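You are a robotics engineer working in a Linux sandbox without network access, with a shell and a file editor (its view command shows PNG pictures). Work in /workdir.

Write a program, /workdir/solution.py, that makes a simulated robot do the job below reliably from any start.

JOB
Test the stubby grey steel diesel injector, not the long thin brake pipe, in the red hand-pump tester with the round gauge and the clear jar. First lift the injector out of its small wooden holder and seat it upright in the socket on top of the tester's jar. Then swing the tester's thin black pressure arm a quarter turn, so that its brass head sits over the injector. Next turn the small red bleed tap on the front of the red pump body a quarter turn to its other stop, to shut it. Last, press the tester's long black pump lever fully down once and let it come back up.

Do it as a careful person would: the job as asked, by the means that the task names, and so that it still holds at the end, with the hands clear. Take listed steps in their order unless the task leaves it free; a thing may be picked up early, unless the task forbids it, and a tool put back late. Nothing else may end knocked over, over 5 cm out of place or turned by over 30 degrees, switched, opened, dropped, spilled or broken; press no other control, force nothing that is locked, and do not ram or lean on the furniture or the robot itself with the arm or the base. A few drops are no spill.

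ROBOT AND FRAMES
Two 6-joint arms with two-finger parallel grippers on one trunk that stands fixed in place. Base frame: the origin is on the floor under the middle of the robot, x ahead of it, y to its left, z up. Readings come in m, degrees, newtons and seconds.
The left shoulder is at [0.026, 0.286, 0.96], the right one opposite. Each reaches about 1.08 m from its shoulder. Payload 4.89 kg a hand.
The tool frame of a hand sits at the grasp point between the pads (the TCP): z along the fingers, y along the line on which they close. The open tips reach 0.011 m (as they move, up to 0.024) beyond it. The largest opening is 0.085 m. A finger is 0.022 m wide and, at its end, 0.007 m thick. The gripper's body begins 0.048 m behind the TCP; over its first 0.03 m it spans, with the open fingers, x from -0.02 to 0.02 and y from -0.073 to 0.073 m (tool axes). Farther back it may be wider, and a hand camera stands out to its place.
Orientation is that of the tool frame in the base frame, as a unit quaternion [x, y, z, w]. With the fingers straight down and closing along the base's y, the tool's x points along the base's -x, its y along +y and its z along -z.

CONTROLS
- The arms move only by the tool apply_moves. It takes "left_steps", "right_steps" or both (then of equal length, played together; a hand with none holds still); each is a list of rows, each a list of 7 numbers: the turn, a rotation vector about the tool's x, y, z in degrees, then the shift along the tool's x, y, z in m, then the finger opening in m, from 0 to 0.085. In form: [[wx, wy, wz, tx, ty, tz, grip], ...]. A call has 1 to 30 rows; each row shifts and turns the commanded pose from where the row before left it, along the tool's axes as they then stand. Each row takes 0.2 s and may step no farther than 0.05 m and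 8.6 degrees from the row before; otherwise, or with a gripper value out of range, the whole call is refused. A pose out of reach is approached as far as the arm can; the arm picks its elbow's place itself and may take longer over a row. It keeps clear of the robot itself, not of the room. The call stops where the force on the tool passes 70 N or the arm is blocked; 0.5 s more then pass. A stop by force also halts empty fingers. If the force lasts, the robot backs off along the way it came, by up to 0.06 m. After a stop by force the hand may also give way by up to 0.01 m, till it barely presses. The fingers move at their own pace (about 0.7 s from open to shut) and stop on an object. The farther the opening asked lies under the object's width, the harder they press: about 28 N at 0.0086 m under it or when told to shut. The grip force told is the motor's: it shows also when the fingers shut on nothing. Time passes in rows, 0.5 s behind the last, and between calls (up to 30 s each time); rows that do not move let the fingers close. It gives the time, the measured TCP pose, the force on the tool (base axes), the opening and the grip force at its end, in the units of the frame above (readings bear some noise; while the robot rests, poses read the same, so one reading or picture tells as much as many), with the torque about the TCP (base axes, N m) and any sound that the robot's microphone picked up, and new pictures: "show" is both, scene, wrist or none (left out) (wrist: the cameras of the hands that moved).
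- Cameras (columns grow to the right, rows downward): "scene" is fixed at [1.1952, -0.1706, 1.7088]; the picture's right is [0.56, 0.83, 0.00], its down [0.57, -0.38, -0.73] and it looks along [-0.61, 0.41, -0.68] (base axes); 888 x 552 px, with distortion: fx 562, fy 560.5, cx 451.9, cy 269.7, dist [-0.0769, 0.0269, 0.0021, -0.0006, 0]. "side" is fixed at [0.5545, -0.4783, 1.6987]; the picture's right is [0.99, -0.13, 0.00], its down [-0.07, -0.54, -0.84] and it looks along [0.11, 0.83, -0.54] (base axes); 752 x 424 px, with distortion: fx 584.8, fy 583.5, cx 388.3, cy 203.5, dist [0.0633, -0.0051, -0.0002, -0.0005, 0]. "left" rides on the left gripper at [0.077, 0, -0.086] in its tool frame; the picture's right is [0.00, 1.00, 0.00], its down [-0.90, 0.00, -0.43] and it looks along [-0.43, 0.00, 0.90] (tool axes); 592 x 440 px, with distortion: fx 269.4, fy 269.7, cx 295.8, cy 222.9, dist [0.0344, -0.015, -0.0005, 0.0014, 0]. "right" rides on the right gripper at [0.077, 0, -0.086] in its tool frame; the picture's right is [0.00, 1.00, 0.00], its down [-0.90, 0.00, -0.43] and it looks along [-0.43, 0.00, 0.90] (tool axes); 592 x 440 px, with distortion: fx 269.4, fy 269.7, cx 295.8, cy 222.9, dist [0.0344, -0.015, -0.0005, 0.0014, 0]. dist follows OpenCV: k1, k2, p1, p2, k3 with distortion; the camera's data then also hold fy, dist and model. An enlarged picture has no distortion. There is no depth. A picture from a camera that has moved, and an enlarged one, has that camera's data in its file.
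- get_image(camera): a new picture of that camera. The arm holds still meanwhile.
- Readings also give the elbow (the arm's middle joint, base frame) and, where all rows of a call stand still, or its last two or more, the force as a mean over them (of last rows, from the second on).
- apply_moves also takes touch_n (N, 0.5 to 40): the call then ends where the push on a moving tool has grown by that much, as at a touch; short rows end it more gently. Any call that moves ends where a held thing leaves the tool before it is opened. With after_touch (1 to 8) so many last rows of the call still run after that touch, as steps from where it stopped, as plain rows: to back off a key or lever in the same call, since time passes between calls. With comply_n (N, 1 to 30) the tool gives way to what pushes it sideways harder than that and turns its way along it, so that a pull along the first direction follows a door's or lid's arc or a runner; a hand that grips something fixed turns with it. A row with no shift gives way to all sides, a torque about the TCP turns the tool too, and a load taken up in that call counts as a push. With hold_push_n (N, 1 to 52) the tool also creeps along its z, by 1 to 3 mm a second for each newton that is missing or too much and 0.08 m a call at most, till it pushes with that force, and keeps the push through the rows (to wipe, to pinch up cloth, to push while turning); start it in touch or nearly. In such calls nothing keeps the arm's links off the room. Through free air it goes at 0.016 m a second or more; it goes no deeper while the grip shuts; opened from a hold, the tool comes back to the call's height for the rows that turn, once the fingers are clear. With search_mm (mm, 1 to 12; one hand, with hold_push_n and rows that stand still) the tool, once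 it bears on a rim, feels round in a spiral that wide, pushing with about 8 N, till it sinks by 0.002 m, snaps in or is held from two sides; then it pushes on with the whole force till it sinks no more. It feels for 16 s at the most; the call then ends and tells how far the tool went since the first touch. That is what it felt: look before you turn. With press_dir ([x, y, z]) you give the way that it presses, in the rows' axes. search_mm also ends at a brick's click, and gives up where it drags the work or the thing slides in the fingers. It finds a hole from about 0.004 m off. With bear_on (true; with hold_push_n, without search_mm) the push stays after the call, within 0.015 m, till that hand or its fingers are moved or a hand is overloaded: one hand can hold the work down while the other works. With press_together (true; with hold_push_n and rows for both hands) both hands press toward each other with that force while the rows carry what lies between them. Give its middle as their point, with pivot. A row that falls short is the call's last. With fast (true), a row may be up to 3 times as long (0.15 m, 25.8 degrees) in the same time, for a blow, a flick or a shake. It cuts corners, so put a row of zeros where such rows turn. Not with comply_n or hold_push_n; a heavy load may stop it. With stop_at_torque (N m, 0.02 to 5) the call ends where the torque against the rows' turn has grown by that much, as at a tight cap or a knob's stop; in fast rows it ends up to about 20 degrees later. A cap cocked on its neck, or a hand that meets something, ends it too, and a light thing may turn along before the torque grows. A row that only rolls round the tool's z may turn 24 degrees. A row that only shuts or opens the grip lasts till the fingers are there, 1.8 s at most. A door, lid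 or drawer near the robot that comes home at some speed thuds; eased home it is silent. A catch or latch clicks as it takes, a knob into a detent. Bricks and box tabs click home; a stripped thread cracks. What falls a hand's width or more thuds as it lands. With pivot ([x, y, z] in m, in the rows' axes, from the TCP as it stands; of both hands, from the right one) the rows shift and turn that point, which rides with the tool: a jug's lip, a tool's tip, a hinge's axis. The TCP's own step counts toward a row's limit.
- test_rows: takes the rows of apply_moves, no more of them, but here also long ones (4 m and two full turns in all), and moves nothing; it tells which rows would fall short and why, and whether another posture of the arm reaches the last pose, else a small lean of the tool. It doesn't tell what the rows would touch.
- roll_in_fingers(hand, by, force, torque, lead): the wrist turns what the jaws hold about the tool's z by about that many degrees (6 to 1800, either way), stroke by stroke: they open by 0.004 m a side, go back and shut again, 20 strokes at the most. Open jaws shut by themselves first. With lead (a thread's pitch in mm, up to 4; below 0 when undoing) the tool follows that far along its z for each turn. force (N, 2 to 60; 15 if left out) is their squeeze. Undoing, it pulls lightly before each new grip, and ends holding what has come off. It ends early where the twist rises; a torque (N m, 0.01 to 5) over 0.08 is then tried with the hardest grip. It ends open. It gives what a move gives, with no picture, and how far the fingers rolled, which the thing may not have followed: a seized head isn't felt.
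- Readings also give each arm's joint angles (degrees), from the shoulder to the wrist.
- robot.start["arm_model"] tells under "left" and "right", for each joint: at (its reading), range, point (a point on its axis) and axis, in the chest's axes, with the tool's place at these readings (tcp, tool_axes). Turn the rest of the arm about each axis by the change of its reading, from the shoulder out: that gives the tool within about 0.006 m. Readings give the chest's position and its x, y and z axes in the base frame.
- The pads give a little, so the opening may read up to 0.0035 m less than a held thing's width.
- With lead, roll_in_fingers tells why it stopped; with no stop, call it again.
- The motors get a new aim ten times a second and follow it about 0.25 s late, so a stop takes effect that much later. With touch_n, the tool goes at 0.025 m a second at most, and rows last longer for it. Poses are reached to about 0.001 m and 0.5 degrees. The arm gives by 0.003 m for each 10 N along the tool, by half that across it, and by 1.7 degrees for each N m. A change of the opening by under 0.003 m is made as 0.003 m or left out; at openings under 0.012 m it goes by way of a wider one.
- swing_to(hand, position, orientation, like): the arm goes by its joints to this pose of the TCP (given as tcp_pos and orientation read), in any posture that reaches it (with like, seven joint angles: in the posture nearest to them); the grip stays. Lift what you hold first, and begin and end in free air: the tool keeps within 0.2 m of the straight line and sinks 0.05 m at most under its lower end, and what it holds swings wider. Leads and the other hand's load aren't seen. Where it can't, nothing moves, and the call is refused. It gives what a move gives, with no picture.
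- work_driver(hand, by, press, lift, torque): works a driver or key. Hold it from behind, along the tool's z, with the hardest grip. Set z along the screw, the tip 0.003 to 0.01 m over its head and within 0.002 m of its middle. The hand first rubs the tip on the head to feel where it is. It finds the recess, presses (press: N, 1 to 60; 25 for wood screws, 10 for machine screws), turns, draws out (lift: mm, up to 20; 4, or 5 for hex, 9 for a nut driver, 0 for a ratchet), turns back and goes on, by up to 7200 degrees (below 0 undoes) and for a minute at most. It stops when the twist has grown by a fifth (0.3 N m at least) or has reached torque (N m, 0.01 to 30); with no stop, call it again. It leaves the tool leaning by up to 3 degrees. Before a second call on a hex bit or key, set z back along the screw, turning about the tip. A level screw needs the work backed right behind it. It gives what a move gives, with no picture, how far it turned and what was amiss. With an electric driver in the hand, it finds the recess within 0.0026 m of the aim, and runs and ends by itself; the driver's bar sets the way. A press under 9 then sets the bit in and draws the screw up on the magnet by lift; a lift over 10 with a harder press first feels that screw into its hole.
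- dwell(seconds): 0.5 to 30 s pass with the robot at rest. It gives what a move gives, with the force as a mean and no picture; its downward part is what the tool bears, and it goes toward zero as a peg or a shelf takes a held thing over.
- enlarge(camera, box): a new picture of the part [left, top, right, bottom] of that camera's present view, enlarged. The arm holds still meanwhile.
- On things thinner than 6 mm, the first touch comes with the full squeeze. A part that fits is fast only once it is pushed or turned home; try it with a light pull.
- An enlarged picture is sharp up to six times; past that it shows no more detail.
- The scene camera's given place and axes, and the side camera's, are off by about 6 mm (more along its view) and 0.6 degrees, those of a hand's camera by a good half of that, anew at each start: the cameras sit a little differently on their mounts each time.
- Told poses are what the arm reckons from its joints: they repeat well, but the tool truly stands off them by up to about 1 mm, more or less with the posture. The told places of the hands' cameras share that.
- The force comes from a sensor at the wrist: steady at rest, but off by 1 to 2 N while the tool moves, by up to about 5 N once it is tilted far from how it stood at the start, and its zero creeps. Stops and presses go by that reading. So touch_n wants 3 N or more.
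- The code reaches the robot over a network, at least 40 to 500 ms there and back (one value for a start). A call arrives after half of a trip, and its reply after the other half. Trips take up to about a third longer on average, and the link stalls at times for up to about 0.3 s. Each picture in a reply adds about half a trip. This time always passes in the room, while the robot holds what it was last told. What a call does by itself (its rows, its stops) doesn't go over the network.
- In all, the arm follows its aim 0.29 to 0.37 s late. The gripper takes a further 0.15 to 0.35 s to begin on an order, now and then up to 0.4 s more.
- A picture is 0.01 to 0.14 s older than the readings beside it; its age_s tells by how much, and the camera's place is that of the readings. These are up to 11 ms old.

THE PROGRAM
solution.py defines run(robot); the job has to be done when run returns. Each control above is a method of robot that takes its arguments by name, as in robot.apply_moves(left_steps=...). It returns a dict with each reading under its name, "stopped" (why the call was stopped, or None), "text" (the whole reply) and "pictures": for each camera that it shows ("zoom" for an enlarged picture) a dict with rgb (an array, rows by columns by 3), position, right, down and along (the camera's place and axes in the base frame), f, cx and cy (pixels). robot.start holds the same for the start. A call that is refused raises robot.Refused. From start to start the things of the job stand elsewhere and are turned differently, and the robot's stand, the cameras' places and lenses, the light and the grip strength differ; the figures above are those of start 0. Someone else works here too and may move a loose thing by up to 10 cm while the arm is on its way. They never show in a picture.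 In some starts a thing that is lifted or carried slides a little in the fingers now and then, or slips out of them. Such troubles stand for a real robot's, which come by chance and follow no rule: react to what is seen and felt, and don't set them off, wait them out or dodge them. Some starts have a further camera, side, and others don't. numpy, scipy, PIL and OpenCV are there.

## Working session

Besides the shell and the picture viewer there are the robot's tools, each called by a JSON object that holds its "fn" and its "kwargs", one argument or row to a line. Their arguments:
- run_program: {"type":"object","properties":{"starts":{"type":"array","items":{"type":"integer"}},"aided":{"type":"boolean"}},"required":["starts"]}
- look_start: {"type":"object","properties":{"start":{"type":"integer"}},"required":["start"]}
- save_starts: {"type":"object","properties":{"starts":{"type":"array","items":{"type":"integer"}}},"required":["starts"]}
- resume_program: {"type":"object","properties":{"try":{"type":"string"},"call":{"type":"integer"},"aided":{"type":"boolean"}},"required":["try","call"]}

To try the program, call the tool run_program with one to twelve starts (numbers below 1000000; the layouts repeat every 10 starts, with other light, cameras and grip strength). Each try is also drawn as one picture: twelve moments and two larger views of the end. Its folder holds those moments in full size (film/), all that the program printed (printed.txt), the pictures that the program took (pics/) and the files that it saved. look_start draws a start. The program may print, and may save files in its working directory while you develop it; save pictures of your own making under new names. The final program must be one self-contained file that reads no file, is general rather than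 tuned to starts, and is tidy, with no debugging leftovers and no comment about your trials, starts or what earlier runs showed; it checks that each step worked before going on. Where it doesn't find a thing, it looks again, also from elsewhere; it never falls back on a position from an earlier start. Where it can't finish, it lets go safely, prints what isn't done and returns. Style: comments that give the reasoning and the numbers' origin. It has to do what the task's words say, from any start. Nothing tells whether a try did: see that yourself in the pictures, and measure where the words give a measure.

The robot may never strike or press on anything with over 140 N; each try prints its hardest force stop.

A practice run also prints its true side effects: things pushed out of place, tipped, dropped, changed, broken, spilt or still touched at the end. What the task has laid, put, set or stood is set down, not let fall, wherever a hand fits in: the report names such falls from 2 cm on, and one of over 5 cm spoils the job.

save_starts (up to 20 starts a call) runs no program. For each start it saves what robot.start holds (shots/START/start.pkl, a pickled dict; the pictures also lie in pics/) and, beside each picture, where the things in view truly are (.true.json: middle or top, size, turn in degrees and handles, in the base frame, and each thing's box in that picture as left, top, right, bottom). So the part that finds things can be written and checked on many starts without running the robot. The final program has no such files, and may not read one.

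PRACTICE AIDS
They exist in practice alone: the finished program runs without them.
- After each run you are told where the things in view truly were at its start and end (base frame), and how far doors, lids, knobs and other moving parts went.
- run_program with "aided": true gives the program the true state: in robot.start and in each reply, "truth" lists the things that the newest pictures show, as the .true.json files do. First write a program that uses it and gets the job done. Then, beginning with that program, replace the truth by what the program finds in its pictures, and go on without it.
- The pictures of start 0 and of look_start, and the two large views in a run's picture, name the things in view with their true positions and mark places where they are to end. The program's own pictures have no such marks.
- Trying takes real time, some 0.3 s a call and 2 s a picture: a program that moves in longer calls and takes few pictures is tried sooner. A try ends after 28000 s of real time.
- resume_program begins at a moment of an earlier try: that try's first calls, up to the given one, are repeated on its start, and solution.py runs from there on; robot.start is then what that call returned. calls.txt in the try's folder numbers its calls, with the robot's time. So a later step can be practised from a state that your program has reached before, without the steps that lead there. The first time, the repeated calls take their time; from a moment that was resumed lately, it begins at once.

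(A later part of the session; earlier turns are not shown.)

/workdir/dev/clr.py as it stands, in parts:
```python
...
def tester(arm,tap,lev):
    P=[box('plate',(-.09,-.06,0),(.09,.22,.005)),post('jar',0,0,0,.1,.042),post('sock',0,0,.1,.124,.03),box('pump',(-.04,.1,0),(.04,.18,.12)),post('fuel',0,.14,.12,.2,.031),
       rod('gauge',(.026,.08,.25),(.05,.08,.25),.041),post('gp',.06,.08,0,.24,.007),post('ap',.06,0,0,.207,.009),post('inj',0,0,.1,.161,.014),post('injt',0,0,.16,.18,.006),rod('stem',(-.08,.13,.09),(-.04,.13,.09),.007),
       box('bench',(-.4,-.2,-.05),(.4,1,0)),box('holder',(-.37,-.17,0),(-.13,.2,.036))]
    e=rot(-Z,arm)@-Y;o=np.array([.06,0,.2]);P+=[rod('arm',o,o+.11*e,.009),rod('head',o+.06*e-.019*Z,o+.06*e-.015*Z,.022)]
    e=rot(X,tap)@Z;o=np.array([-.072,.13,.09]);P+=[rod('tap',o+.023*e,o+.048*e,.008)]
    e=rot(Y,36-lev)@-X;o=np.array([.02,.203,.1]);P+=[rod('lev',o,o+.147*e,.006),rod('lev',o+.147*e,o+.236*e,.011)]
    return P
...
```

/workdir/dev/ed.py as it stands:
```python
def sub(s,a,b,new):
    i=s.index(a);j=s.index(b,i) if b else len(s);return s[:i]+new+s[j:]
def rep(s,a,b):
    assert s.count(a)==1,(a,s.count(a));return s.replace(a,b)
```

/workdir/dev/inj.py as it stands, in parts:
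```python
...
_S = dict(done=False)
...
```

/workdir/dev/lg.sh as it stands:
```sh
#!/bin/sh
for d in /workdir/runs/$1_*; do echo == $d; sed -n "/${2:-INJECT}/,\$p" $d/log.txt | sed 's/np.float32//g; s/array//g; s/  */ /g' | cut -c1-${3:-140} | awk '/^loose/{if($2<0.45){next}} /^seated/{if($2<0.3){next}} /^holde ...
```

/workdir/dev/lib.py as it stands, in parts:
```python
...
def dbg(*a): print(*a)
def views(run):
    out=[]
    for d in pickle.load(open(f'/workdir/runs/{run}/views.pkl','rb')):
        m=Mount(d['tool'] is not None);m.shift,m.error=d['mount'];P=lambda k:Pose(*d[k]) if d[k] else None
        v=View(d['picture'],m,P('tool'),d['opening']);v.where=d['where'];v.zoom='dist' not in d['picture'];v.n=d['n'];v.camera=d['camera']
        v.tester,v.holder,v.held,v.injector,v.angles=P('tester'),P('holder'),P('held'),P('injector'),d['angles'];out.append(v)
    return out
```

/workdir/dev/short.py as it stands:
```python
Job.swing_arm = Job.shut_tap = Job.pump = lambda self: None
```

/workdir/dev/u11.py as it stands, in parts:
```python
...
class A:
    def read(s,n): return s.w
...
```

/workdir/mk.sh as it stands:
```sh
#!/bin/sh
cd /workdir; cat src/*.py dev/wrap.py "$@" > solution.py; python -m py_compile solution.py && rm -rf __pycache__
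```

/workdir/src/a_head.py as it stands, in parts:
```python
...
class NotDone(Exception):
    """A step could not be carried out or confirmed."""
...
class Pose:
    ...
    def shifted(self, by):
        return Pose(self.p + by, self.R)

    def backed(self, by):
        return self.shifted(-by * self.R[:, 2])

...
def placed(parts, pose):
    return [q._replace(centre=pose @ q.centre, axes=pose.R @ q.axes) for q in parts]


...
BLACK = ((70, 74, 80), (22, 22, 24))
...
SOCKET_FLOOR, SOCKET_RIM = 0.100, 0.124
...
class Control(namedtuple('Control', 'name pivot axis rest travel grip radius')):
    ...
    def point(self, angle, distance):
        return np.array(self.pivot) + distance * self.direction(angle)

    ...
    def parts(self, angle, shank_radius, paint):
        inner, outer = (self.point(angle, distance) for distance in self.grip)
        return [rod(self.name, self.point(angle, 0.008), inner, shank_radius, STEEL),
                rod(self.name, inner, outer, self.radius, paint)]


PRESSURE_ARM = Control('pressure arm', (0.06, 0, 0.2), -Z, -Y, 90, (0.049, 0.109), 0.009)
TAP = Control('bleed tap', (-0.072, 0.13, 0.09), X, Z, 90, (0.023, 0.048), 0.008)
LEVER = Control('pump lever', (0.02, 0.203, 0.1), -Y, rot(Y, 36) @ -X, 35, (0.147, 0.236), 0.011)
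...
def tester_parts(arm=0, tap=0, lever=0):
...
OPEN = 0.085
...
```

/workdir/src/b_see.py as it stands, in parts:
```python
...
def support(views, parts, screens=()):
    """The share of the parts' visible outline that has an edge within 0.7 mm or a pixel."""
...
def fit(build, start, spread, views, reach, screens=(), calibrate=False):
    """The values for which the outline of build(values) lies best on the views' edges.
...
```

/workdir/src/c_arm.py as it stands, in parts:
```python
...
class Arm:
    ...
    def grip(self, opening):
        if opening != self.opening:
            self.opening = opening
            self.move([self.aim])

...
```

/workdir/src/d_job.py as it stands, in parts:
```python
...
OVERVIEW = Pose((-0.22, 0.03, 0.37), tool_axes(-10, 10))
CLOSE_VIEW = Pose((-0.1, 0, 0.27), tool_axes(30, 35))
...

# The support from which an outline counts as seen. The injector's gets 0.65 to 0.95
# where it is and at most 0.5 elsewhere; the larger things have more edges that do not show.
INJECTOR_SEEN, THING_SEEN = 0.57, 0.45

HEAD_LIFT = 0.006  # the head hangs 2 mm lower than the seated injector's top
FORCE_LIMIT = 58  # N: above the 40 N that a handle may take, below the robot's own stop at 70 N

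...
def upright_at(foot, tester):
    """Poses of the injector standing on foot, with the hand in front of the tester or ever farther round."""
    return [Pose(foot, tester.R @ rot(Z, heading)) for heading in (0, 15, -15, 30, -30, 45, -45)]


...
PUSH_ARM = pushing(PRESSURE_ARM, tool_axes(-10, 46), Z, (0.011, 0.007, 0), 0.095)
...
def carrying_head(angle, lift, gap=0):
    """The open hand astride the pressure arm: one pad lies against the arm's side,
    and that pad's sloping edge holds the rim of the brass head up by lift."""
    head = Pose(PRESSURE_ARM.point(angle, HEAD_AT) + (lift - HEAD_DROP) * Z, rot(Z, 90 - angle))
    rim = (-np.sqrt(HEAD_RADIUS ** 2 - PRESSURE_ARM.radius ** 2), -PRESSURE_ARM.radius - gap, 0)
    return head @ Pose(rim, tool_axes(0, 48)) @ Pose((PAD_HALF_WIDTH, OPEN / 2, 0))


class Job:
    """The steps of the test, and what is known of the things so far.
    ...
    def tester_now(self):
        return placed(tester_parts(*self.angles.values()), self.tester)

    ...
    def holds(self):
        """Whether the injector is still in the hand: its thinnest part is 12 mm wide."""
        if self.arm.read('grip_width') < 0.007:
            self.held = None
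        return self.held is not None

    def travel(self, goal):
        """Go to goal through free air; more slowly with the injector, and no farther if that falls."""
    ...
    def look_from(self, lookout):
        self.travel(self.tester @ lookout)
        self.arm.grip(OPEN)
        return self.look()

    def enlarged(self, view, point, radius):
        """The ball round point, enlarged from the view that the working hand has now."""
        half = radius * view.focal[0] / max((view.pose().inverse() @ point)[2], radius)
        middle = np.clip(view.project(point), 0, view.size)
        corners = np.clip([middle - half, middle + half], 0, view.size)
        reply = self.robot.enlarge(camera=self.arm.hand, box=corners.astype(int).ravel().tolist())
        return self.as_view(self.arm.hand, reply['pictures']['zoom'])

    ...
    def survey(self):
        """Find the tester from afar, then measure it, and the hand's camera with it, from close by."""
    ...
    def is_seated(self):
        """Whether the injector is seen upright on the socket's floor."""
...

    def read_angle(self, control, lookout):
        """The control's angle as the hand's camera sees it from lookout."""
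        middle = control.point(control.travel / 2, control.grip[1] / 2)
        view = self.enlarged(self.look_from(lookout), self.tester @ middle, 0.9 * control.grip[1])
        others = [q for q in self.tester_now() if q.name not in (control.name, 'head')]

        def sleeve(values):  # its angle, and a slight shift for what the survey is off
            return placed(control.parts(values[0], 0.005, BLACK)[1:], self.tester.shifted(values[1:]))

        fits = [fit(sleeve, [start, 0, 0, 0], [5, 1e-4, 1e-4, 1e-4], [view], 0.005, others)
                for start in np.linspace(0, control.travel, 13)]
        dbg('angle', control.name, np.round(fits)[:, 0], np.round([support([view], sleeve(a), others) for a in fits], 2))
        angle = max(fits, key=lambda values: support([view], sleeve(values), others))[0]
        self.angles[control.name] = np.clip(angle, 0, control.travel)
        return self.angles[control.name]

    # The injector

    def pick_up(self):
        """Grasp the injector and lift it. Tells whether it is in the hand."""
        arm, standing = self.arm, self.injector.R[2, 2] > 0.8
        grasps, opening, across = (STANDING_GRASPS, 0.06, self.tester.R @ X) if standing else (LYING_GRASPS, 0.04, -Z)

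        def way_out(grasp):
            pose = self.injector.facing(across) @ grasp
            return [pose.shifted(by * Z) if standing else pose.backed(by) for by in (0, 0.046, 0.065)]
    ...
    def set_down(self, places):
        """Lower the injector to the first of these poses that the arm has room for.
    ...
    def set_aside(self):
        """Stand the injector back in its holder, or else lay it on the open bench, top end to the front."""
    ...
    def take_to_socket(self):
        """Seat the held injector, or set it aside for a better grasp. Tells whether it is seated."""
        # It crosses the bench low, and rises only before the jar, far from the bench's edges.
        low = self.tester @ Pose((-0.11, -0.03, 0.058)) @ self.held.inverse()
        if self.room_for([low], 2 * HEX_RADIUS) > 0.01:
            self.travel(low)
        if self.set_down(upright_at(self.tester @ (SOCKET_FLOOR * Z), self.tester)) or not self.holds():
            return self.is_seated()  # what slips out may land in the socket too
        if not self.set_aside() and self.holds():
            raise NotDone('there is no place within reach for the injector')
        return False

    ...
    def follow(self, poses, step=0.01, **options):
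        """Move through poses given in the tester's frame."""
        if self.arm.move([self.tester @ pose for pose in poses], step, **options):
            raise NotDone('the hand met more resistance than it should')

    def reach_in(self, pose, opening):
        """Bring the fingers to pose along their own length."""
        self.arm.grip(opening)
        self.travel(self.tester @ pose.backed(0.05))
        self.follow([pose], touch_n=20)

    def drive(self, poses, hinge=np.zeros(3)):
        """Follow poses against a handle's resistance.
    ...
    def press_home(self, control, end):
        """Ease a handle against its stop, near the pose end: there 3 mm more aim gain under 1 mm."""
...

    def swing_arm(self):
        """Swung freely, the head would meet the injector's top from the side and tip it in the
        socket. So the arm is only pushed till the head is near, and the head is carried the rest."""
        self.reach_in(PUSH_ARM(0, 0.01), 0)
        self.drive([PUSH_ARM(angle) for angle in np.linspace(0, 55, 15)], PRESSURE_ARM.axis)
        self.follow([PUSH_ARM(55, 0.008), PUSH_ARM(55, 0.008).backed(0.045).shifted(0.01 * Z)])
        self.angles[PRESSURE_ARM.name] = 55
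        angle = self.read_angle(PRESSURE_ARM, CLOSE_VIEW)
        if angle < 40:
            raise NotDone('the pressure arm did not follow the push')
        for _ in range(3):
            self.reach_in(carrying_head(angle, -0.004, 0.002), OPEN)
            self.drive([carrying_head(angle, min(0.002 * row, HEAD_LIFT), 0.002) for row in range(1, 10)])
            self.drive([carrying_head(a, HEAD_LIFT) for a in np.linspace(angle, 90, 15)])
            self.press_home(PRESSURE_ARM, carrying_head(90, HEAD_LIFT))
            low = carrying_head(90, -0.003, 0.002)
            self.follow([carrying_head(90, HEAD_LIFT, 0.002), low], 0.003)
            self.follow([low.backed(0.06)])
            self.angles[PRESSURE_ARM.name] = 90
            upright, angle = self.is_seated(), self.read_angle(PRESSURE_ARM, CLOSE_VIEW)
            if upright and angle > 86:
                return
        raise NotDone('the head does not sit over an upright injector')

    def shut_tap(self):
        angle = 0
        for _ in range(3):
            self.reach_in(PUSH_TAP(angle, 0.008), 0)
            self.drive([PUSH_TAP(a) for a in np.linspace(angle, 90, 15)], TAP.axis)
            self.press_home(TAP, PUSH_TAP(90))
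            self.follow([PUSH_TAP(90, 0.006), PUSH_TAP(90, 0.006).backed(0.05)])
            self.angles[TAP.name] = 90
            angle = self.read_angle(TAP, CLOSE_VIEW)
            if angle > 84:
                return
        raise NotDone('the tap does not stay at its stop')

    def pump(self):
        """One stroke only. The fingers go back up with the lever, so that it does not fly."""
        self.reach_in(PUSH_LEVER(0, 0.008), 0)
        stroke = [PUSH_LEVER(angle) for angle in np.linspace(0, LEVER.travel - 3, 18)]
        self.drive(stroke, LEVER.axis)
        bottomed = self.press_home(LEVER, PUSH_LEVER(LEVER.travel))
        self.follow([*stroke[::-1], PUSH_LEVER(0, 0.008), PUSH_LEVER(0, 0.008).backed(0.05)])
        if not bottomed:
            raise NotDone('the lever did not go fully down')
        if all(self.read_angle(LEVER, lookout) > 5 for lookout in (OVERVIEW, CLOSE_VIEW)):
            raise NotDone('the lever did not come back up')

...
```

View /workdir/runs/014_start46/film.png

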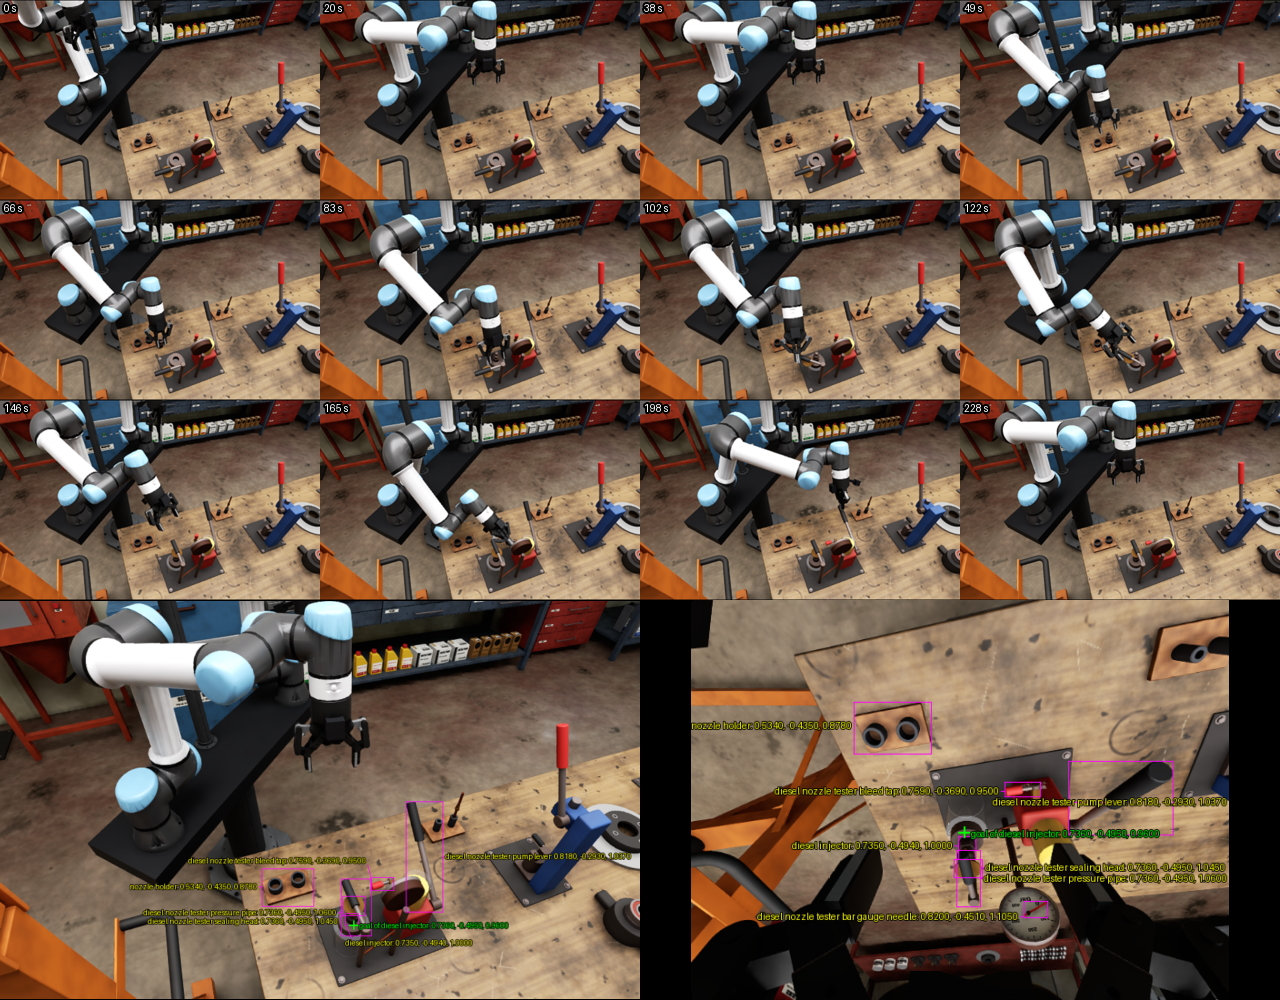

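```bash
cd /workdir && cat > dev/u12.py <<'E'
exec(open('/workdir/dev/lib.py').read())
for run in sys.argv[1:]:
    vs=[v for v in views(run) if v.zoom and 'read_angle' in v.where]
    for v,control in zip(vs,(PRESSURE_ARM,PRESSURE_ARM,TAP,LEVER)):
        others=[q for q in placed(tester_parts(*v.angles.values()),v.tester) if q.name not in (control.name,'head')]
        sleeve=lambda values: placed(control.parts(values[0], 0.005, BLACK)[1:], v.tester.shifted(values[1:]))
        F=lambda s: fit(sleeve,[s,0,0,0],[5,1e-4,1e-4,1e-4],[v],.005,others)
        t=time.time();fits=[F(s) for s in np.linspace(0,control.travel,13)];t=time.time()-t
        best=max(fits,key=lambda a:support([v],sleeve(a),others))
        print(run,control.name,round(best[0],1),round(float(support([v],sleeve(best),others)),2),round(t,1),np.round([F(best[0]+d)[0]-best[0] for d in (-5,-4,-3,-2,-1,1,2,3,4,5)],1))
E
(python dev/u12.py 014_start40 014_start41 014_start42 >/tmp/a.txt & python dev/u12.py 014_start43 014_start46 014_start47 > /tmp/b.txt; wait); cat /tmp/a.txt /tmp/b.txt
cat > dev/m_hand.py <<'E'
_fv = Job.first_views
def _first(self):
    for v in _fv(self):
        if v.tool is not None:
            dbg('INJECT hand view'); yield v
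Job.first_views = _first
Job.seat_injector = lambda self: self.survey()
E
./mk.sh dev/m_hand.py dev/short.py
```

```text
014_start40 pressure arm 50.5 0.85 0.5 [ 0.  -0.   0.  -0.  -0.   0.  -0.   0.   0.   3.6]
014_start40 pressure arm 89.9 0.93 0.5 [-4.  -0.  -0.  -0.  -0.   0.   0.  -0.  -0.   5.2]
014_start40 bleed tap 91.6 0.82 0.6 [3. 3. 3. 3. 3. 3. 3. 3. 3. 3.]
014_start40 pump lever -0.4 0.7 0.5 [-4.4 -4.4 -3.  -1.7 -0.  -0.   2.3  3.1  4.8  4.8]
014_start41 pressure arm 50.7 0.81 0.5 [-0.  -0.  -0.   0.  -0.  -0.  -0.   0.   0.   4.2]
014_start41 pressure arm 89.8 0.82 0.5 [-3.9 -3.4  0.  -0.   0.   0.   0.   0.   0.   4.8]
014_start41 bleed tap 91.4 0.71 0.5 [-0. -0. -0. -0. -0.  0.  0.  0.  0.  0.]
014_start41 pump lever -0.2 0.68 0.5 [-5.  -4.2 -2.8 -1.7 -0.   0.   3.   3.   4.1  5.1]
014_start42 pressure arm 51.3 0.81 0.5 [-0.  -0.  -0.  -0.  -0.  -0.  -0.   0.   0.   2.6]
014_start42 pressure arm 90.1 0.85 0.5 [-4.4 -0.  -0.   0.  -0.   0.   0.   0.   0.   0. ]
014_start42 bleed tap 91.1 0.75 0.6 [-0. -0. -0. -0. -0.  0. -0.  0.  0.  0.]
014_start42 pump lever -0.3 0.62 0.3 [-5.2 -3.4 -2.2 -1.9  0.   0.   0.   3.9  4.3  5. ]
014_start43 pressure arm 51.8 0.87 0.5 [-2.1 -0.  -0.   0.   0.   0.   0.   0.   0.   0. ]
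014_start43 pressure arm 90.1 0.87 0.5 [-4.2 -4.1 -0.  -0.  -0.  -0.  -0.  -0.  -0.   5.6]
014_start43 bleed tap 91.3 0.78 0.7 [3.1 3.3 3.3 3.3 3.3 3.3 3.3 3.3 3.3 3.3]
014_start43 pump lever -0.3 0.67 0.6 [-4.8 -4.  -3.3 -1.7  0.   0.   3.   3.   4.1  4.8]
014_start46 pressure arm 50.9 0.87 0.6 [-0. -0. -0.  0. -0.  0.  0.  0.  0.  0.]
014_start46 pressure arm 90.0 0.84 0.6 [-3.9 -0.   0.   0.   0.  -0.   0.  -0.  -0.   2.9]
014_start46 bleed tap 91.7 0.81 0.6 [3.1 3.1 3.1 3.1 3.1 3.1 3.1 3.1 3.1 3.1]
014_start46 pump lever -0.4 0.79 0.3 [-5.3 -3.4 -2.6 -1.7  0.   0.   2.6  2.6  4.1  4.9]
014_start47 pressure arm 49.9 0.89 0.4 [0. 0. 0. 0. 0. 0. 0. 0. 0. 4.]
014_start47 pressure arm 89.9 0.88 0.3 [-4.2 -3.1 -0.  -0.  -0.  -0.  -0.  -0.  -0.   2.9]
014_start47 bleed tap 91.3 0.78 0.4 [0.  0.  0.  0.  3.2 3.2 3.2 3.2 3.2 3.2]
014_start47 pump lever -0.1 0.67 0.3 [-4.9 -3.9 -2.4 -2.4  0.  -0.   2.5  3.5  4.3  4.8]
```

{"fn": "run_program", "kwargs": {
  "starts": [40,46,49],
  "aided": true
}}

```text
start 40: the program ran to its end; ended at 18 s after 12 calls; force stops 0; side effects: none; picture: runs/016_start40/film.png
truly, at the start (base frame, m): diesel injector middle [0.7, 0.228, 0.912], turned 0.0 degrees; diesel nozzle tester holder top [0.92, 0.17, 0.96], turned -90.0 degrees; diesel nozzle tester pressure pipe middle [0.98, 0.111, 1.06], turned to 0.0 degrees (shut 0.0, open 90.0); diesel nozzle tester bleed tap middle [0.848, 0.3, 0.975], turned to 90.0 degrees (shut 0.0, open 90.0); diesel nozzle tester pump lever middle [0.836, 0.37, 1.037], turned to -0.0 degrees (shut 0.0, open 35.0)
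truly, at the end (base frame, m): diesel injector middle [0.7, 0.228, 0.912], turned 0.0 degrees; diesel nozzle tester holder top [0.92, 0.17, 0.96], turned -90.0 degrees; diesel nozzle tester pressure pipe middle [0.98, 0.111, 1.06], turned to 0.0 degrees (shut 0.0, open 90.0); diesel nozzle tester bleed tap middle [0.848, 0.3, 0.975], turned to 90.0 degrees (shut 0.0, open 90.0); diesel nozzle tester pump lever middle [0.836, 0.37, 1.037], turned to -0.0 degrees (shut 0.0, open 35.0); diesel nozzle tester bar gauge needle middle [0.95, 0.258, 1.102], turned to -0.0 degrees (shut 0.0, open 270.0); diesel nozzle tester sealing head middle [0.98, 0.11, 1.043], slid to -0.0 (shut 0.0, open 0.008); nozzle holder middle [0.7, 0.198, 0.878], turned -90.0 degrees; springs drawer middle [0.802, 0.295, 0.745], slid to 0.0 (shut 0.0, open 0.351)
truly, parts that move: diesel nozzle tester pressure pipe turns from 0 (shut) to 90 (open) degrees: 0 at the start, 0 to 0 on the way, 0 at the end; diesel nozzle tester bleed tap turns from 0 (shut) to 90 (open) degrees: 90 at the start, 90 to 90 on the way, 90 at the end; diesel nozzle tester pump lever turns from 0 (shut) to 35 (open) degrees: -0 at the start, -0 to -0 on the way, -0 at the end; diesel nozzle tester bar gauge needle turns from 0 (shut) to 270 (open) degrees: -0 at the start, -0 to -0 on the way, -0 at the end; diesel nozzle tester sealing head slides from 0 (shut) to 8 (open) mm: -0 at the start, -0 to -0 on the way, -0 at the end; springs drawer slides from 0 (shut) to 351 (open) mm: 0 at the start, 0 to 0 on the way, 0 at the end
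Done: injector seated, pressure arm over it, bleed tap shut, one pump stroke made.

start 46: the program ran to its end; ended at 28 s after 16 calls; force stops 0; side effects: none; picture: runs/016_start46/film.png
truly, at the start (base frame, m): diesel injector middle [0.555, -0.413, 0.912], turned -45.0 degrees; diesel nozzle tester holder top [0.736, -0.495, 0.96], turned -135.0 degrees; diesel nozzle tester pressure pipe middle [0.736, -0.579, 1.06], turned to 0.0 degrees (shut 0.0, open 90.0); diesel nozzle tester bleed tap middle [0.777, -0.352, 0.975], turned to 90.0 degrees (shut 0.0, open 90.0); diesel nozzle tester pump lever middle [0.818, -0.293, 1.037], turned to -0.0 degrees (shut 0.0, open 35.0)
truly, at the end (base frame, m): diesel injector middle [0.555, -0.413, 0.912], turned -45.0 degrees; diesel nozzle tester holder top [0.736, -0.495, 0.96], turned -135.0 degrees; diesel nozzle tester pressure pipe middle [0.736, -0.579, 1.06], turned to 0.0 degrees (shut 0.0, open 90.0); diesel nozzle tester bleed tap middle [0.777, -0.352, 0.975], turned to 90.0 degrees (shut 0.0, open 90.0); diesel nozzle tester pump lever middle [0.818, -0.293, 1.037], turned to -0.0 degrees (shut 0.0, open 35.0); diesel nozzle tester bar gauge needle middle [0.819, -0.453, 1.102], turned to -0.0 degrees (shut 0.0, open 270.0); diesel nozzle tester sealing head middle [0.736, -0.58, 1.043], slid to -0.0 (shut 0.0, open 0.008); nozzle holder middle [0.534, -0.435, 0.878], turned -135.0 degrees
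truly, parts that move: diesel nozzle tester pressure pipe turns from 0 (shut) to 90 (open) degrees: 0 at the start, 0 to 0 on the way, 0 at the end; diesel nozzle tester bleed tap turns from 0 (shut) to 90 (open) degrees: 90 at the start, 90 to 90 on the way, 90 at the end; diesel nozzle tester pump lever turns from 0 (shut) to 35 (open) degrees: -0 at the start, -0 to -0 on the way, -0 at the end; diesel nozzle tester bar gauge needle turns from 0 (shut) to 270 (open) degrees: -0 at the start, -0 to -0 on the way, -0 at the end; diesel nozzle tester sealing head slides from 0 (shut) to 8 (open) mm: -0 at the start, -0 to -0 on the way, -0 at the end; springs drawer slides from 0 (shut) to 351 (open) mm: 0 at the start, 0 to 0 on the way, 0 at the end
Done: injector seated, pressure arm over it, bleed tap shut, one pump stroke made.

start 49: the program ran to its end; ended at 20 s after 12 calls; force stops 0; side effects: none; picture: runs/016_start49/film.png
truly, at the start (base frame, m): diesel injector middle [0.598, -0.038, 0.912], turned -45.0 degrees; diesel nozzle tester holder top [0.771, -0.176, 0.96], turned -135.0 degrees; diesel nozzle tester pressure pipe middle [0.772, -0.261, 1.06], turned to 0.0 degrees (shut 0.0, open 90.0); diesel nozzle tester bleed tap middle [0.812, -0.034, 0.975], turned to 90.0 degrees (shut 0.0, open 90.0); diesel nozzle tester pump lever middle [0.853, 0.025, 1.037], turned to -0.0 degrees (shut 0.0, open 35.0)
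truly, at the end (base frame, m): diesel injector middle [0.598, -0.038, 0.912], turned -45.0 degrees; diesel nozzle tester holder top [0.771, -0.176, 0.96], turned -135.0 degrees; diesel nozzle tester pressure pipe middle [0.772, -0.261, 1.06], turned to 0.0 degrees (shut 0.0, open 90.0); diesel nozzle tester bleed tap middle [0.812, -0.034, 0.975], turned to 90.0 degrees (shut 0.0, open 90.0); diesel nozzle tester pump lever middle [0.853, 0.025, 1.037], turned to -0.0 degrees (shut 0.0, open 35.0); diesel nozzle tester bar gauge needle middle [0.854, -0.135, 1.102], turned to -0.0 degrees (shut 0.0, open 270.0); diesel nozzle tester sealing head middle [0.771, -0.261, 1.043], slid to -0.0 (shut 0.0, open 0.008); nozzle holder middle [0.577, -0.059, 0.878], turned -135.0 degrees; springs drawer middle [0.776, -0.005, 0.745], slid to 0.0 (shut 0.0, open 0.351)
truly, parts that move: diesel nozzle tester pressure pipe turns from 0 (shut) to 90 (open) degrees: 0 at the start, 0 to 0 on the way, 0 at the end; diesel nozzle tester bleed tap turns from 0 (shut) to 90 (open) degrees: 90 at the start, 90 to 90 on the way, 90 at the end; diesel nozzle tester pump lever turns from 0 (shut) to 35 (open) degrees: -0 at the start, -0 to -0 on the way, -0 at the end; diesel nozzle tester bar gauge needle turns from 0 (shut) to 270 (open) degrees: -0 at the start, -0 to -0 on the way, -0 at the end; diesel nozzle tester sealing head slides from 0 (shut) to 8 (open) mm: -0 at the start, -0 to -0 on the way, -0 at the end; springs drawer slides from 0 (shut) to 351 (open) mm: 0 at the start, 0 to 0 on the way, 0 at the end
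Done: injector seated, pressure arm over it, bleed tap shut, one pump stroke made.
```

```bash
cd /workdir && cat runs/016_*/log.txt | cut -c1-120; python - <<'E'
exec(open('dev/ed.py').read())
s=open('src/d_job.py').read()
s=sub(s,'    def read_angle(self','    # The injector\n','''    def fit_control(self, control, lookout):
        """The support and the angle of the control's sleeve, as the hand's camera sees it from lookout."""
        middle = control.point(control.travel / 2, control.grip[1] / 2)
        view = self.enlarged(self.look_from(lookout), self.tester @ middle, 0.9 * control.grip[1])
        others = [q for q in self.tester_now() if q.name not in (control.name, 'head')]

        def sleeve(values):  # its angle, and a slight shift for what the survey is off
            return placed(control.parts(values[0], 0.005, BLACK)[1:], self.tester.shifted(values[1:]))

        # A fit reaches 5 mm, which at the handle's end is about a thirtieth of its travel.
        fits = [fit(sleeve, [start, 0, 0, 0], [5, 1e-4, 1e-4, 1e-4], [view], 0.005, others)
                for start in np.linspace(0, control.travel, 31)]
        return max((support([view], sleeve(values), others), values[0]) for values in fits)

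    def read_angle(self, control, lookouts=(CLOSE_VIEW, OVERVIEW)):
        """The control's angle from the first lookout that shows it clearly, or else from the best."""
        best = 0, 0
        for lookout in lookouts:
            if best[0] < CLEARLY_SEEN:
                best = max(best, self.fit_control(control, lookout))
                dbg('angle', control.name, *best)
        self.angles[control.name] = np.clip(best[1], 0, control.travel)
        return self.angles[control.name]

''')
s=sub(s,'    def swing_arm(self):','    def shut_tap','''    def push_arm(self, angle):
        self.reach_in(PUSH_ARM(angle, 0.01), 0)
        self.drive([PUSH_ARM(a) for a in np.linspace(angle, HEAD_NEAR, 15)], PRESSURE_ARM.axis)
        free = PUSH_ARM(HEAD_NEAR, 0.008)
        self.follow([free, free.backed(0.045).shifted(0.01 * Z)])
        self.angles[PRESSURE_ARM.name] = HEAD_NEAR

    def carry_head(self, angle):
        self.reach_in(carrying_head(angle, -0.004, 0.002), OPEN)
        self.drive([carrying_head(angle, min(0.002 * row, HEAD_LIFT), 0.002) for row in range(1, 10)])
        self.drive([carrying_head(a, HEAD_LIFT) for a in np.linspace(angle, 90, 15)])
        self.press_home(PRESSURE_ARM, carrying_head(90, HEAD_LIFT))
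        free = carrying_head(90, -0.003, 0.002)
        self.follow([carrying_head(90, HEAD_LIFT, 0.002), free], 0.003)
        self.follow([free.backed(0.06)])
        self.angles[PRESSURE_ARM.name] = 90

    def swing_arm(self):
        """Swung freely, the head would meet the injector's top from the side and tip it in the
        socket. So the arm is only pushed till the head is near, and the head is carried the rest."""
        angle = 0
        for _ in range(5):
            if angle < HEAD_NEAR - 15:  # the open hand does not yet reach round the head
                self.push_arm(angle)
                angle = self.read_angle(PRESSURE_ARM)
                continue
            self.carry_head(angle)
            upright, angle = self.is_seated(), self.read_angle(PRESSURE_ARM)
            if upright and angle > 90 - AT_STOP:
                return
        raise NotDone('the head does not sit over an upright injector')

''')
s=rep(s,"""            angle = self.read_angle(TAP, CLOSE_VIEW)
            if angle > 84:""","""            angle = self.read_angle(TAP)
            if angle > 90 - AT_STOP:""")
s=rep(s,"if all(self.read_angle(LEVER, lookout) > 5 for lookout in (OVERVIEW, CLOSE_VIEW)):","if self.read_angle(LEVER, (OVERVIEW, CLOSE_VIEW)) > AT_STOP:")
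s=s.replace('INJECTOR_SEEN','CLEARLY_SEEN').replace('THING_SEEN','ROUGHLY_SEEN')
s=sub(s,'# The support from which','FORCE_LIMIT =','''# The share of an outline that must lie on edges. Chance edges in a cluttered picture can
# cover up to half of a small outline, but less of a large one, of which more stays unseen too.
CLEARLY_SEEN, ROUGHLY_SEEN = 0.57, 0.45

AT_STOP = 3  # degrees: a picture gives a handle's angle to about this
HEAD_NEAR = 55  # the pressure arm's angle at which its head is still 8 mm from the injector
HEAD_LIFT = 0.006  # the head hangs 2 mm lower than the seated injector's top, and can rise 8 mm
''')
s=rep(s,"""        if self.set_down(upright_at(self.tester @ (SOCKET_FLOOR * Z), self.tester)) or not self.holds():
            return self.is_seated()  # what slips out may land in the socket too
        if not self.set_aside() and self.holds():
""","""        if self.set_down(upright_at(self.tester @ (SOCKET_FLOOR * Z), self.tester)):
            return self.is_seated()
        if not self.set_aside() and self.holds():
""")
open('src/d_job.py','w').write(s)
open('dev/m_reseat.py','w').write('''_S = {}
_is = Job.is_seated
def _seated(self):
    r = _is(self); _S['n'] = _S.get('n', 0) + 1
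    if _S['n'] == 1:
        dbg('INJECT'); self.injector = None; return False
    return r
Job.is_seated = _seated
''')
E
python -c "
import numpy as np
print(2*.06*np.sin(np.radians(35/2))-.022-.006)"; ./mk.sh dev/m_reseat.py
```

```text
INJECT hand view
tester [0.92   0.1696 0.8601] -0.1293 0.7587998
fmax 1.5297 time 16.3 calls 12
INJECT hand view
INJECT hand view
tester [ 0.7353 -0.4954  0.8601] -45.1102 0.82932824
fmax 3.3838 time 26.2 calls 16
INJECT hand view
tester [ 0.7711 -0.1762  0.8604] -45.076 0.8152491
fmax 2.1237 time 17.7 calls 12
0.008084695940512773
```

{"fn": "run_program", "kwargs": {
  "starts": [43,46,48,49],
  "aided": true
}}

```text
start 43: the program ran to its end; ended at 259 s after 142 calls; force stops 0; side effects: none; picture: runs/017_start43/film.png
truly, at the start (base frame, m): diesel injector middle [0.749, 0.1, 0.912], turned 0.0 degrees; diesel nozzle tester holder top [0.92, 0.17, 0.96], turned -90.0 degrees; diesel nozzle tester pressure pipe middle [0.98, 0.111, 1.06], turned to 0.0 degrees (shut 0.0, open 90.0); diesel nozzle tester bleed tap middle [0.848, 0.3, 0.975], turned to 90.0 degrees (shut 0.0, open 90.0); diesel nozzle tester pump lever middle [0.836, 0.37, 1.037], turned to -0.0 degrees (shut 0.0, open 35.0); cut brake pipe middle [0.7, 0.575, 0.942], turned 0.0 degrees
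truly, at the end (base frame, m): diesel injector middle [0.92, 0.17, 1.0], turned 0.0 degrees; diesel nozzle tester holder top [0.92, 0.17, 0.96], turned -90.0 degrees; diesel nozzle tester pressure pipe middle [0.921, 0.17, 1.06], turned to 90.0 degrees (shut 0.0, open 90.0); diesel nozzle tester bleed tap middle [0.848, 0.275, 0.95], turned to -0.0 degrees (shut 0.0, open 90.0); diesel nozzle tester pump lever middle [0.836, 0.37, 1.037], turned to -0.0 degrees (shut 0.0, open 35.0); diesel nozzle tester bar gauge needle middle [0.95, 0.261, 1.105], turned to 20.1 degrees (shut 0.0, open 270.0); diesel nozzle tester sealing head middle [0.92, 0.17, 1.045], slid to 0.0022 (shut 0.0, open 0.008); nozzle holder middle [0.749, 0.07, 0.878], turned -90.0 degrees
truly, parts that move: diesel nozzle tester pressure pipe turns from 0 (shut) to 90 (open) degrees: 0 at the start, 0 to 90 on the way, 90 at the end; diesel nozzle tester bleed tap turns from 0 (shut) to 90 (open) degrees: 90 at the start, -0 to 90 on the way, -0 at the end; diesel nozzle tester pump lever turns from 0 (shut) to 35 (open) degrees: -0 at the start, -0 to 35 on the way, -0 at the end; diesel nozzle tester bar gauge needle turns from 0 (shut) to 270 (open) degrees: -0 at the start, -0 to 20.1 on the way, 20.1 at the end; diesel nozzle tester sealing head slides from 0 (shut) to 8 (open) mm: -0 at the start, -0 to 5.2 on the way, 2.2 at the end; springs drawer slides from 0 (shut) to 351 (open) mm: 0 at the start, 0 to 0 on the way, 0 at the end; pipe flaring press lever turns from 0 (shut) to 70 (open) degrees: -0 at the start, -0 to -0 on the way, -0 at the end; pipe flaring press punch slides from 0 (shut) to 44 (open) mm: -0 at the start, -0 to -0 on the way, -0 at the end
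Done: injector seated, pressure arm over it, bleed tap shut, one pump stroke made.

start 46: the program ran to its end; ended at 282 s after 143 calls; force stops 0; side effects: none; picture: runs/017_start46/film.png
truly, at the start (base frame, m): diesel injector middle [0.555, -0.413, 0.912], turned -45.0 degrees; diesel nozzle tester holder top [0.736, -0.495, 0.96], turned -135.0 degrees; diesel nozzle tester pressure pipe middle [0.736, -0.579, 1.06], turned to 0.0 degrees (shut 0.0, open 90.0); diesel nozzle tester bleed tap middle [0.777, -0.352, 0.975], turned to 90.0 degrees (shut 0.0, open 90.0); diesel nozzle tester pump lever middle [0.818, -0.293, 1.037], turned to -0.0 degrees (shut 0.0, open 35.0)
truly, at the end (base frame, m): diesel injector middle [0.736, -0.495, 1.0], turned -44.0 degrees; diesel nozzle tester holder top [0.736, -0.495, 0.96], turned -135.0 degrees; diesel nozzle tester pressure pipe middle [0.736, -0.495, 1.06], turned to 90.0 degrees (shut 0.0, open 90.0); diesel nozzle tester bleed tap middle [0.759, -0.369, 0.95], turned to -0.0 degrees (shut 0.0, open 90.0); diesel nozzle tester pump lever middle [0.818, -0.293, 1.037], turned to -0.0 degrees (shut 0.0, open 35.0); diesel nozzle tester bar gauge needle middle [0.82, -0.451, 1.105], turned to 20.5 degrees (shut 0.0, open 270.0); diesel nozzle tester sealing head middle [0.736, -0.495, 1.045], slid to 0.0022 (shut 0.0, open 0.008); nozzle holder middle [0.534, -0.435, 0.878], turned -135.0 degrees
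truly, parts that move: diesel nozzle tester pressure pipe turns from 0 (shut) to 90 (open) degrees: 0 at the start, 0 to 90 on the way, 90 at the end; diesel nozzle tester bleed tap turns from 0 (shut) to 90 (open) degrees: 90 at the start, -0 to 90 on the way, -0 at the end; diesel nozzle tester pump lever turns from 0 (shut) to 35 (open) degrees: -0 at the start, -0 to 35 on the way, -0 at the end; diesel nozzle tester sealing head slides from 0 (shut) to 8 (open) mm: -0 at the start, -0 to 5.7 on the way, 2.2 at the end; diesel nozzle tester bar gauge needle turns from 0 (shut) to 270 (open) degrees: -0 at the start, -0 to 20.5 on the way, 20.5 at the end; springs drawer slides from 0 (shut) to 351 (open) mm: 0 at the start, 0 to 0 on the way, 0 at the end; pipe flaring press lever turns from 0 (shut) to 70 (open) degrees: -0 at the start, -0 to -0 on the way, -0 at the end; pipe flaring press punch slides from 0 (shut) to 44 (open) mm: -0 at the start, -0 to -0 on the way, -0 at the end
Done: injector seated, pressure arm over it, bleed tap shut, one pump stroke made.

start 48: the program ran to its end; ended at 259 s after 142 calls; force stops 0; side effects: none; picture: runs/017_start48/film.png
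truly, at the start (base frame, m): diesel injector middle [0.7, 0.206, 0.912], turned 0.0 degrees; diesel nozzle tester holder top [0.92, 0.17, 0.96], turned -90.0 degrees; diesel nozzle tester pressure pipe middle [0.98, 0.111, 1.06], turned to 0.0 degrees (shut 0.0, open 90.0); diesel nozzle tester bleed tap middle [0.848, 0.3, 0.975], turned to 90.0 degrees (shut 0.0, open 90.0); diesel nozzle tester pump lever middle [0.836, 0.37, 1.037], turned to -0.0 degrees (shut 0.0, open 35.0)
truly, at the end (base frame, m): diesel injector middle [0.919, 0.169, 1.0], turned 1.0 degrees; diesel nozzle tester holder top [0.92, 0.17, 0.96], turned -90.0 degrees; diesel nozzle tester pressure pipe middle [0.921, 0.17, 1.06], turned to 90.0 degrees (shut 0.0, open 90.0); diesel nozzle tester bleed tap middle [0.848, 0.275, 0.95], turned to -0.0 degrees (shut 0.0, open 90.0); diesel nozzle tester pump lever middle [0.836, 0.37, 1.037], turned to -0.0 degrees (shut 0.0, open 35.0); diesel nozzle tester bar gauge needle middle [0.95, 0.261, 1.105], turned to 20.5 degrees (shut 0.0, open 270.0); diesel nozzle tester sealing head middle [0.92, 0.17, 1.045], slid to 0.0022 (shut 0.0, open 0.008); nozzle holder middle [0.7, 0.176, 0.878], turned -90.0 degrees
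truly, parts that move: diesel nozzle tester pressure pipe turns from 0 (shut) to 90 (open) degrees: 0 at the start, 0 to 90 on the way, 90 at the end; diesel nozzle tester bleed tap turns from 0 (shut) to 90 (open) degrees: 90 at the start, -0 to 90 on the way, -0 at the end; diesel nozzle tester pump lever turns from 0 (shut) to 35 (open) degrees: -0 at the start, -0 to 35 on the way, -0 at the end; diesel nozzle tester sealing head slides from 0 (shut) to 8 (open) mm: -0 at the start, -0 to 5.7 on the way, 2.2 at the end; diesel nozzle tester bar gauge needle turns from 0 (shut) to 270 (open) degrees: -0 at the start, -0 to 20.5 on the way, 20.5 at the end; springs drawer slides from 0 (shut) to 351 (open) mm: 0 at the start, 0 to 0 on the way, 0 at the end; pipe flaring press lever turns from 0 (shut) to 70 (open) degrees: -0 at the start, -0 to -0 on the way, -0 at the end; pipe flaring press punch slides from 0 (shut) to 44 (open) mm: -0 at the start, -0 to -0 on the way, -0 at the end
Done: injector seated, pressure arm over it, bleed tap shut, one pump stroke made.

start 49: the program ran to its end; ended at 281 s after 142 calls; force stops 0; side effects: none; picture: runs/017_start49/film.png
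truly, at the start (base frame, m): diesel injector middle [0.598, -0.038, 0.912], turned -45.0 degrees; diesel nozzle tester holder top [0.771, -0.176, 0.96], turned -135.0 degrees; diesel nozzle tester pressure pipe middle [0.772, -0.261, 1.06], turned to 0.0 degrees (shut 0.0, open 90.0); diesel nozzle tester bleed tap middle [0.812, -0.034, 0.975], turned to 90.0 degrees (shut 0.0, open 90.0); diesel nozzle tester pump lever middle [0.853, 0.025, 1.037], turned to -0.0 degrees (shut 0.0, open 35.0)
truly, at the end (base frame, m): diesel injector middle [0.772, -0.176, 1.0], turned -45.0 degrees; diesel nozzle tester holder top [0.771, -0.176, 0.96], turned -135.0 degrees; diesel nozzle tester pressure pipe middle [0.771, -0.177, 1.06], turned to 90.0 degrees (shut 0.0, open 90.0); diesel nozzle tester bleed tap middle [0.794, -0.051, 0.95], turned to -0.0 degrees (shut 0.0, open 90.0); diesel nozzle tester pump lever middle [0.853, 0.025, 1.037], turned to -0.0 degrees (shut 0.0, open 35.0); diesel nozzle tester bar gauge needle middle [0.856, -0.133, 1.105], turned to 20.4 degrees (shut 0.0, open 270.0); diesel nozzle tester sealing head middle [0.771, -0.176, 1.045], slid to 0.0022 (shut 0.0, open 0.008); nozzle holder middle [0.577, -0.059, 0.878], turned -135.0 degrees
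truly, parts that move: diesel nozzle tester pressure pipe turns from 0 (shut) to 90 (open) degrees: 0 at the start, 0 to 90 on the way, 90 at the end; diesel nozzle tester bleed tap turns from 0 (shut) to 90 (open) degrees: 90 at the start, -0 to 90 on the way, -0 at the end; diesel nozzle tester pump lever turns from 0 (shut) to 35 (open) degrees: -0 at the start, -0 to 35 on the way, -0 at the end; diesel nozzle tester bar gauge needle turns from 0 (shut) to 270 (open) degrees: -0 at the start, -0 to 20.4 on the way, 20.4 at the end; diesel nozzle tester sealing head slides from 0 (shut) to 8 (open) mm: -0 at the start, -0 to 6.3 on the way, 2.2 at the end; springs drawer slides from 0 (shut) to 351 (open) mm: 0 at the start, 0 to 0 on the way, 0 at the end; pipe flaring press lever turns from 0 (shut) to 70 (open) degrees: -0 at the start, -0 to -0 on the way, -0 at the end; pipe flaring press punch slides from 0 (shut) to 44 (open) mm: -0 at the start, -0 to -0 on the way, -0 at the end
Done: injector seated, pressure arm over it, bleed tap shut, one pump stroke made.
```

```bash
cd /workdir && dev/lg.sh 017 INJECT 130; grep -h '^angle' runs/017_*/log.txt | cut -c1-70 | paste - - - -
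```

```text
== /workdir/runs/017_start43
INJECT
loose 0.9481714 [0.0022 0.0005 0.1383] [-0.0009 -0.0034 1. ] [0.9226 0.171 0.9988]
grasp 0 True
loose 0.9869483 [0.0012 0.0002 0.1391] [-0.017 -0.0017 0.9999] [0.9216 0.1706 0.9995]
loose 0.96834254 [0.003 0.0003 0.1397] [-0.0425 -0.0011 0.9991] [0.9235 0.1707 1.0002]
held 0.8916559 [-4.3442 -0.1871 0.5489] [-0.0679 1.9963 0.003 ] [0.9206 0.1708 1.046 ] 0.0251
held 0.8764834 [-0.0053 0.3153 0.3959] [0.0076 0.0502 0. ] [0.9204 0.1714 1.0504] 0.0251
place 0 7
foot [0.0011 0.0001 0.0003] True
seated 0.99897933 [ 1.8331 -0.038 -0.5491] [-0.042 -0.6606 0.0001]
seated 0.8844963 [ 3.3204 -0.0815 -0.309 ] [ 0.0557 -1.3303 -0.0016]
!! 133 t=240.1 rows=4 [0.7224, 0.3735, 1.0027] F=[9.3, -0.4, 20.5] w=0.0 ['heard: thud']
fmax 31.9991 time 257.3 calls 142
== /workdir/runs/017_start46
INJECT
loose 0.96318024 [ 0.0016 -0.0004 0.1386] [ 0.0005 -0.0022 1. ] [ 0.7358 -0.4965 0.999 ]
grasp 0 True
loose 0.9878049 [0.0003 0. 0.1392] [-0.017 0.0014 0.9999] [ 0.7351 -0.4953 0.9996]
loose 0.96181744 [0.0018 0. 0.1399] [-0.0343 -0.0059 0.9994] [ 0.7363 -0.4965 1.0003]
held 0.8509953 [-3.6631 -0.1437 0.4269] [-0.3996 1.6057 -0. ] [ 0.7344 -0.4944 1.046 ] 0.0252
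held 0.844112 [ 0.2251 0.0433 -0.0534] [-0.0238 0.1046 -0.001 ] [ 0.7358 -0.4955 1.05 ] 0.0252
place 0 7
foot [ 0.0007 -0.0001 -0.0001] True
seated 1.0 [ 1.3657 0.583 -0.4459] [ 0.0357 -0.4811 0.0001]
seated 0.8765247 [ 1.9855 0.5207 -0.4853] [-0.114 -0.5322 0.0001]
fmax 37.9128 time 280.2 calls 143
== /workdir/runs/017_start48
INJECT
loose 0.9478052 [ 0.0021 -0.0006 0.1383] [-0.002 -0.0028 1. ] [0.9226 0.1697 0.9989]
grasp 0 True
loose 0.99064004 [ 0.0009 -0.0008 0.1388] [-0.0197 0. 0.9998] [0.9215 0.1696 0.9995]
loose 0.9660559 [ 0.0017 -0.0006 0.1397] [-0.0344 0.0002 0.9994] [0.9223 0.1697 1.0003]
held 0.8462707 [-3.188 0.2348 0.5914] [-0.0355 1.4656 0.0031] [0.9204 0.1699 1.0468] 0.0253
held 0.86208886 [ 0.2626 0.0293 -0.5365] [ 0.0092 -0.0217 0.0005] [0.9206 0.1714 1.0496] 0.0253
place 0 7
foot [-0.0001 -0.0011 -0.0004] True
seated 0.9920206 [ 0.8063 -0.9166 -0.7185] [ 0.0069 -0.5452 -0.0002]
seated 0.84241647 [ 1.4384 -1.2611 -0.36 ] [-0.2809 -0.8954 -0.0001]
!! 133 t=239.8 rows=3 [0.7225, 0.3741, 1.0029] F=[7.7, -1.0, 20.2] w=0.0 ['heard: thud']
fmax 37.807 time 257.2 calls 142
== /workdir/runs/017_start49
INJECT
loose 0.9513544 [0.0021 0.0001 0.1386] [-0.0028 -0.0016 1. ] [ 0.7733 -0.1779 0.9988]
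grasp 0 True
loose 0.9855746 [ 0.0006 -0.0006 0.1388] [-0.0152 0.0014 0.9999] [ 0.7718 -0.1774 0.999 ]
loose 0.93822575 [ 0.0027 -0.0007 0.1397] [-0.0443 0.0084 0.999 ] [ 0.7732 -0.179 0.9999]
held 0.91528255 [-4.861 0.9761 0.2856] [0.402 2.0461 0.0178] [ 0.7715 -0.1764 1.046 ] 0.0252
held 0.914448 [ 0.0452 -0.2686 0.0457] [-0.0438 0.068 0.0042] [ 0.7713 -0.1775 1.0503] 0.0252
place 0 7
foot [ 0.0008 -0. -0.0002] True
seated 0.97858906 [ 1.7671 0.8346 -0.7266] [-0.041 -0.4095 0.0001]
seated 0.86911786 [ 2.2817 0.5981 -0.0748] [-0.1806 -0.9726 -0.0006]
!! 133 t=260.8 rows=3 [0.7746, 0.1068, 1.003] F=[6.2, -6.8, 21.4] w=0.0 ['heard: thud']
fmax 35.4796 time 278.7 calls 142
angle pressure arm 0.87666917 52.1533	angle pressure arm 0.84583735 89.983	angle bleed tap 0.774042 91.3011	angle pump lever 0.67948717 -0.2938
angle pressure arm 0.88083017 51.1327	angle pressure arm 0.841721 89.9771	angle bleed tap 0.8139057 91.6122	angle pump lever 0.6666667 -0.3698
angle pressure arm 0.8527313 48.891	angle pressure arm 0.83634 90.1286	angle bleed tap 0.72727704 92.765	angle pump lever 0.6923077 -0.3151
angle pressure arm 0.83907765 49.3981	angle pressure arm 0.88464075 89.9243	angle bleed tap 0.8079118 91.1714	angle pump lever 0.6282051 -0.2142
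```

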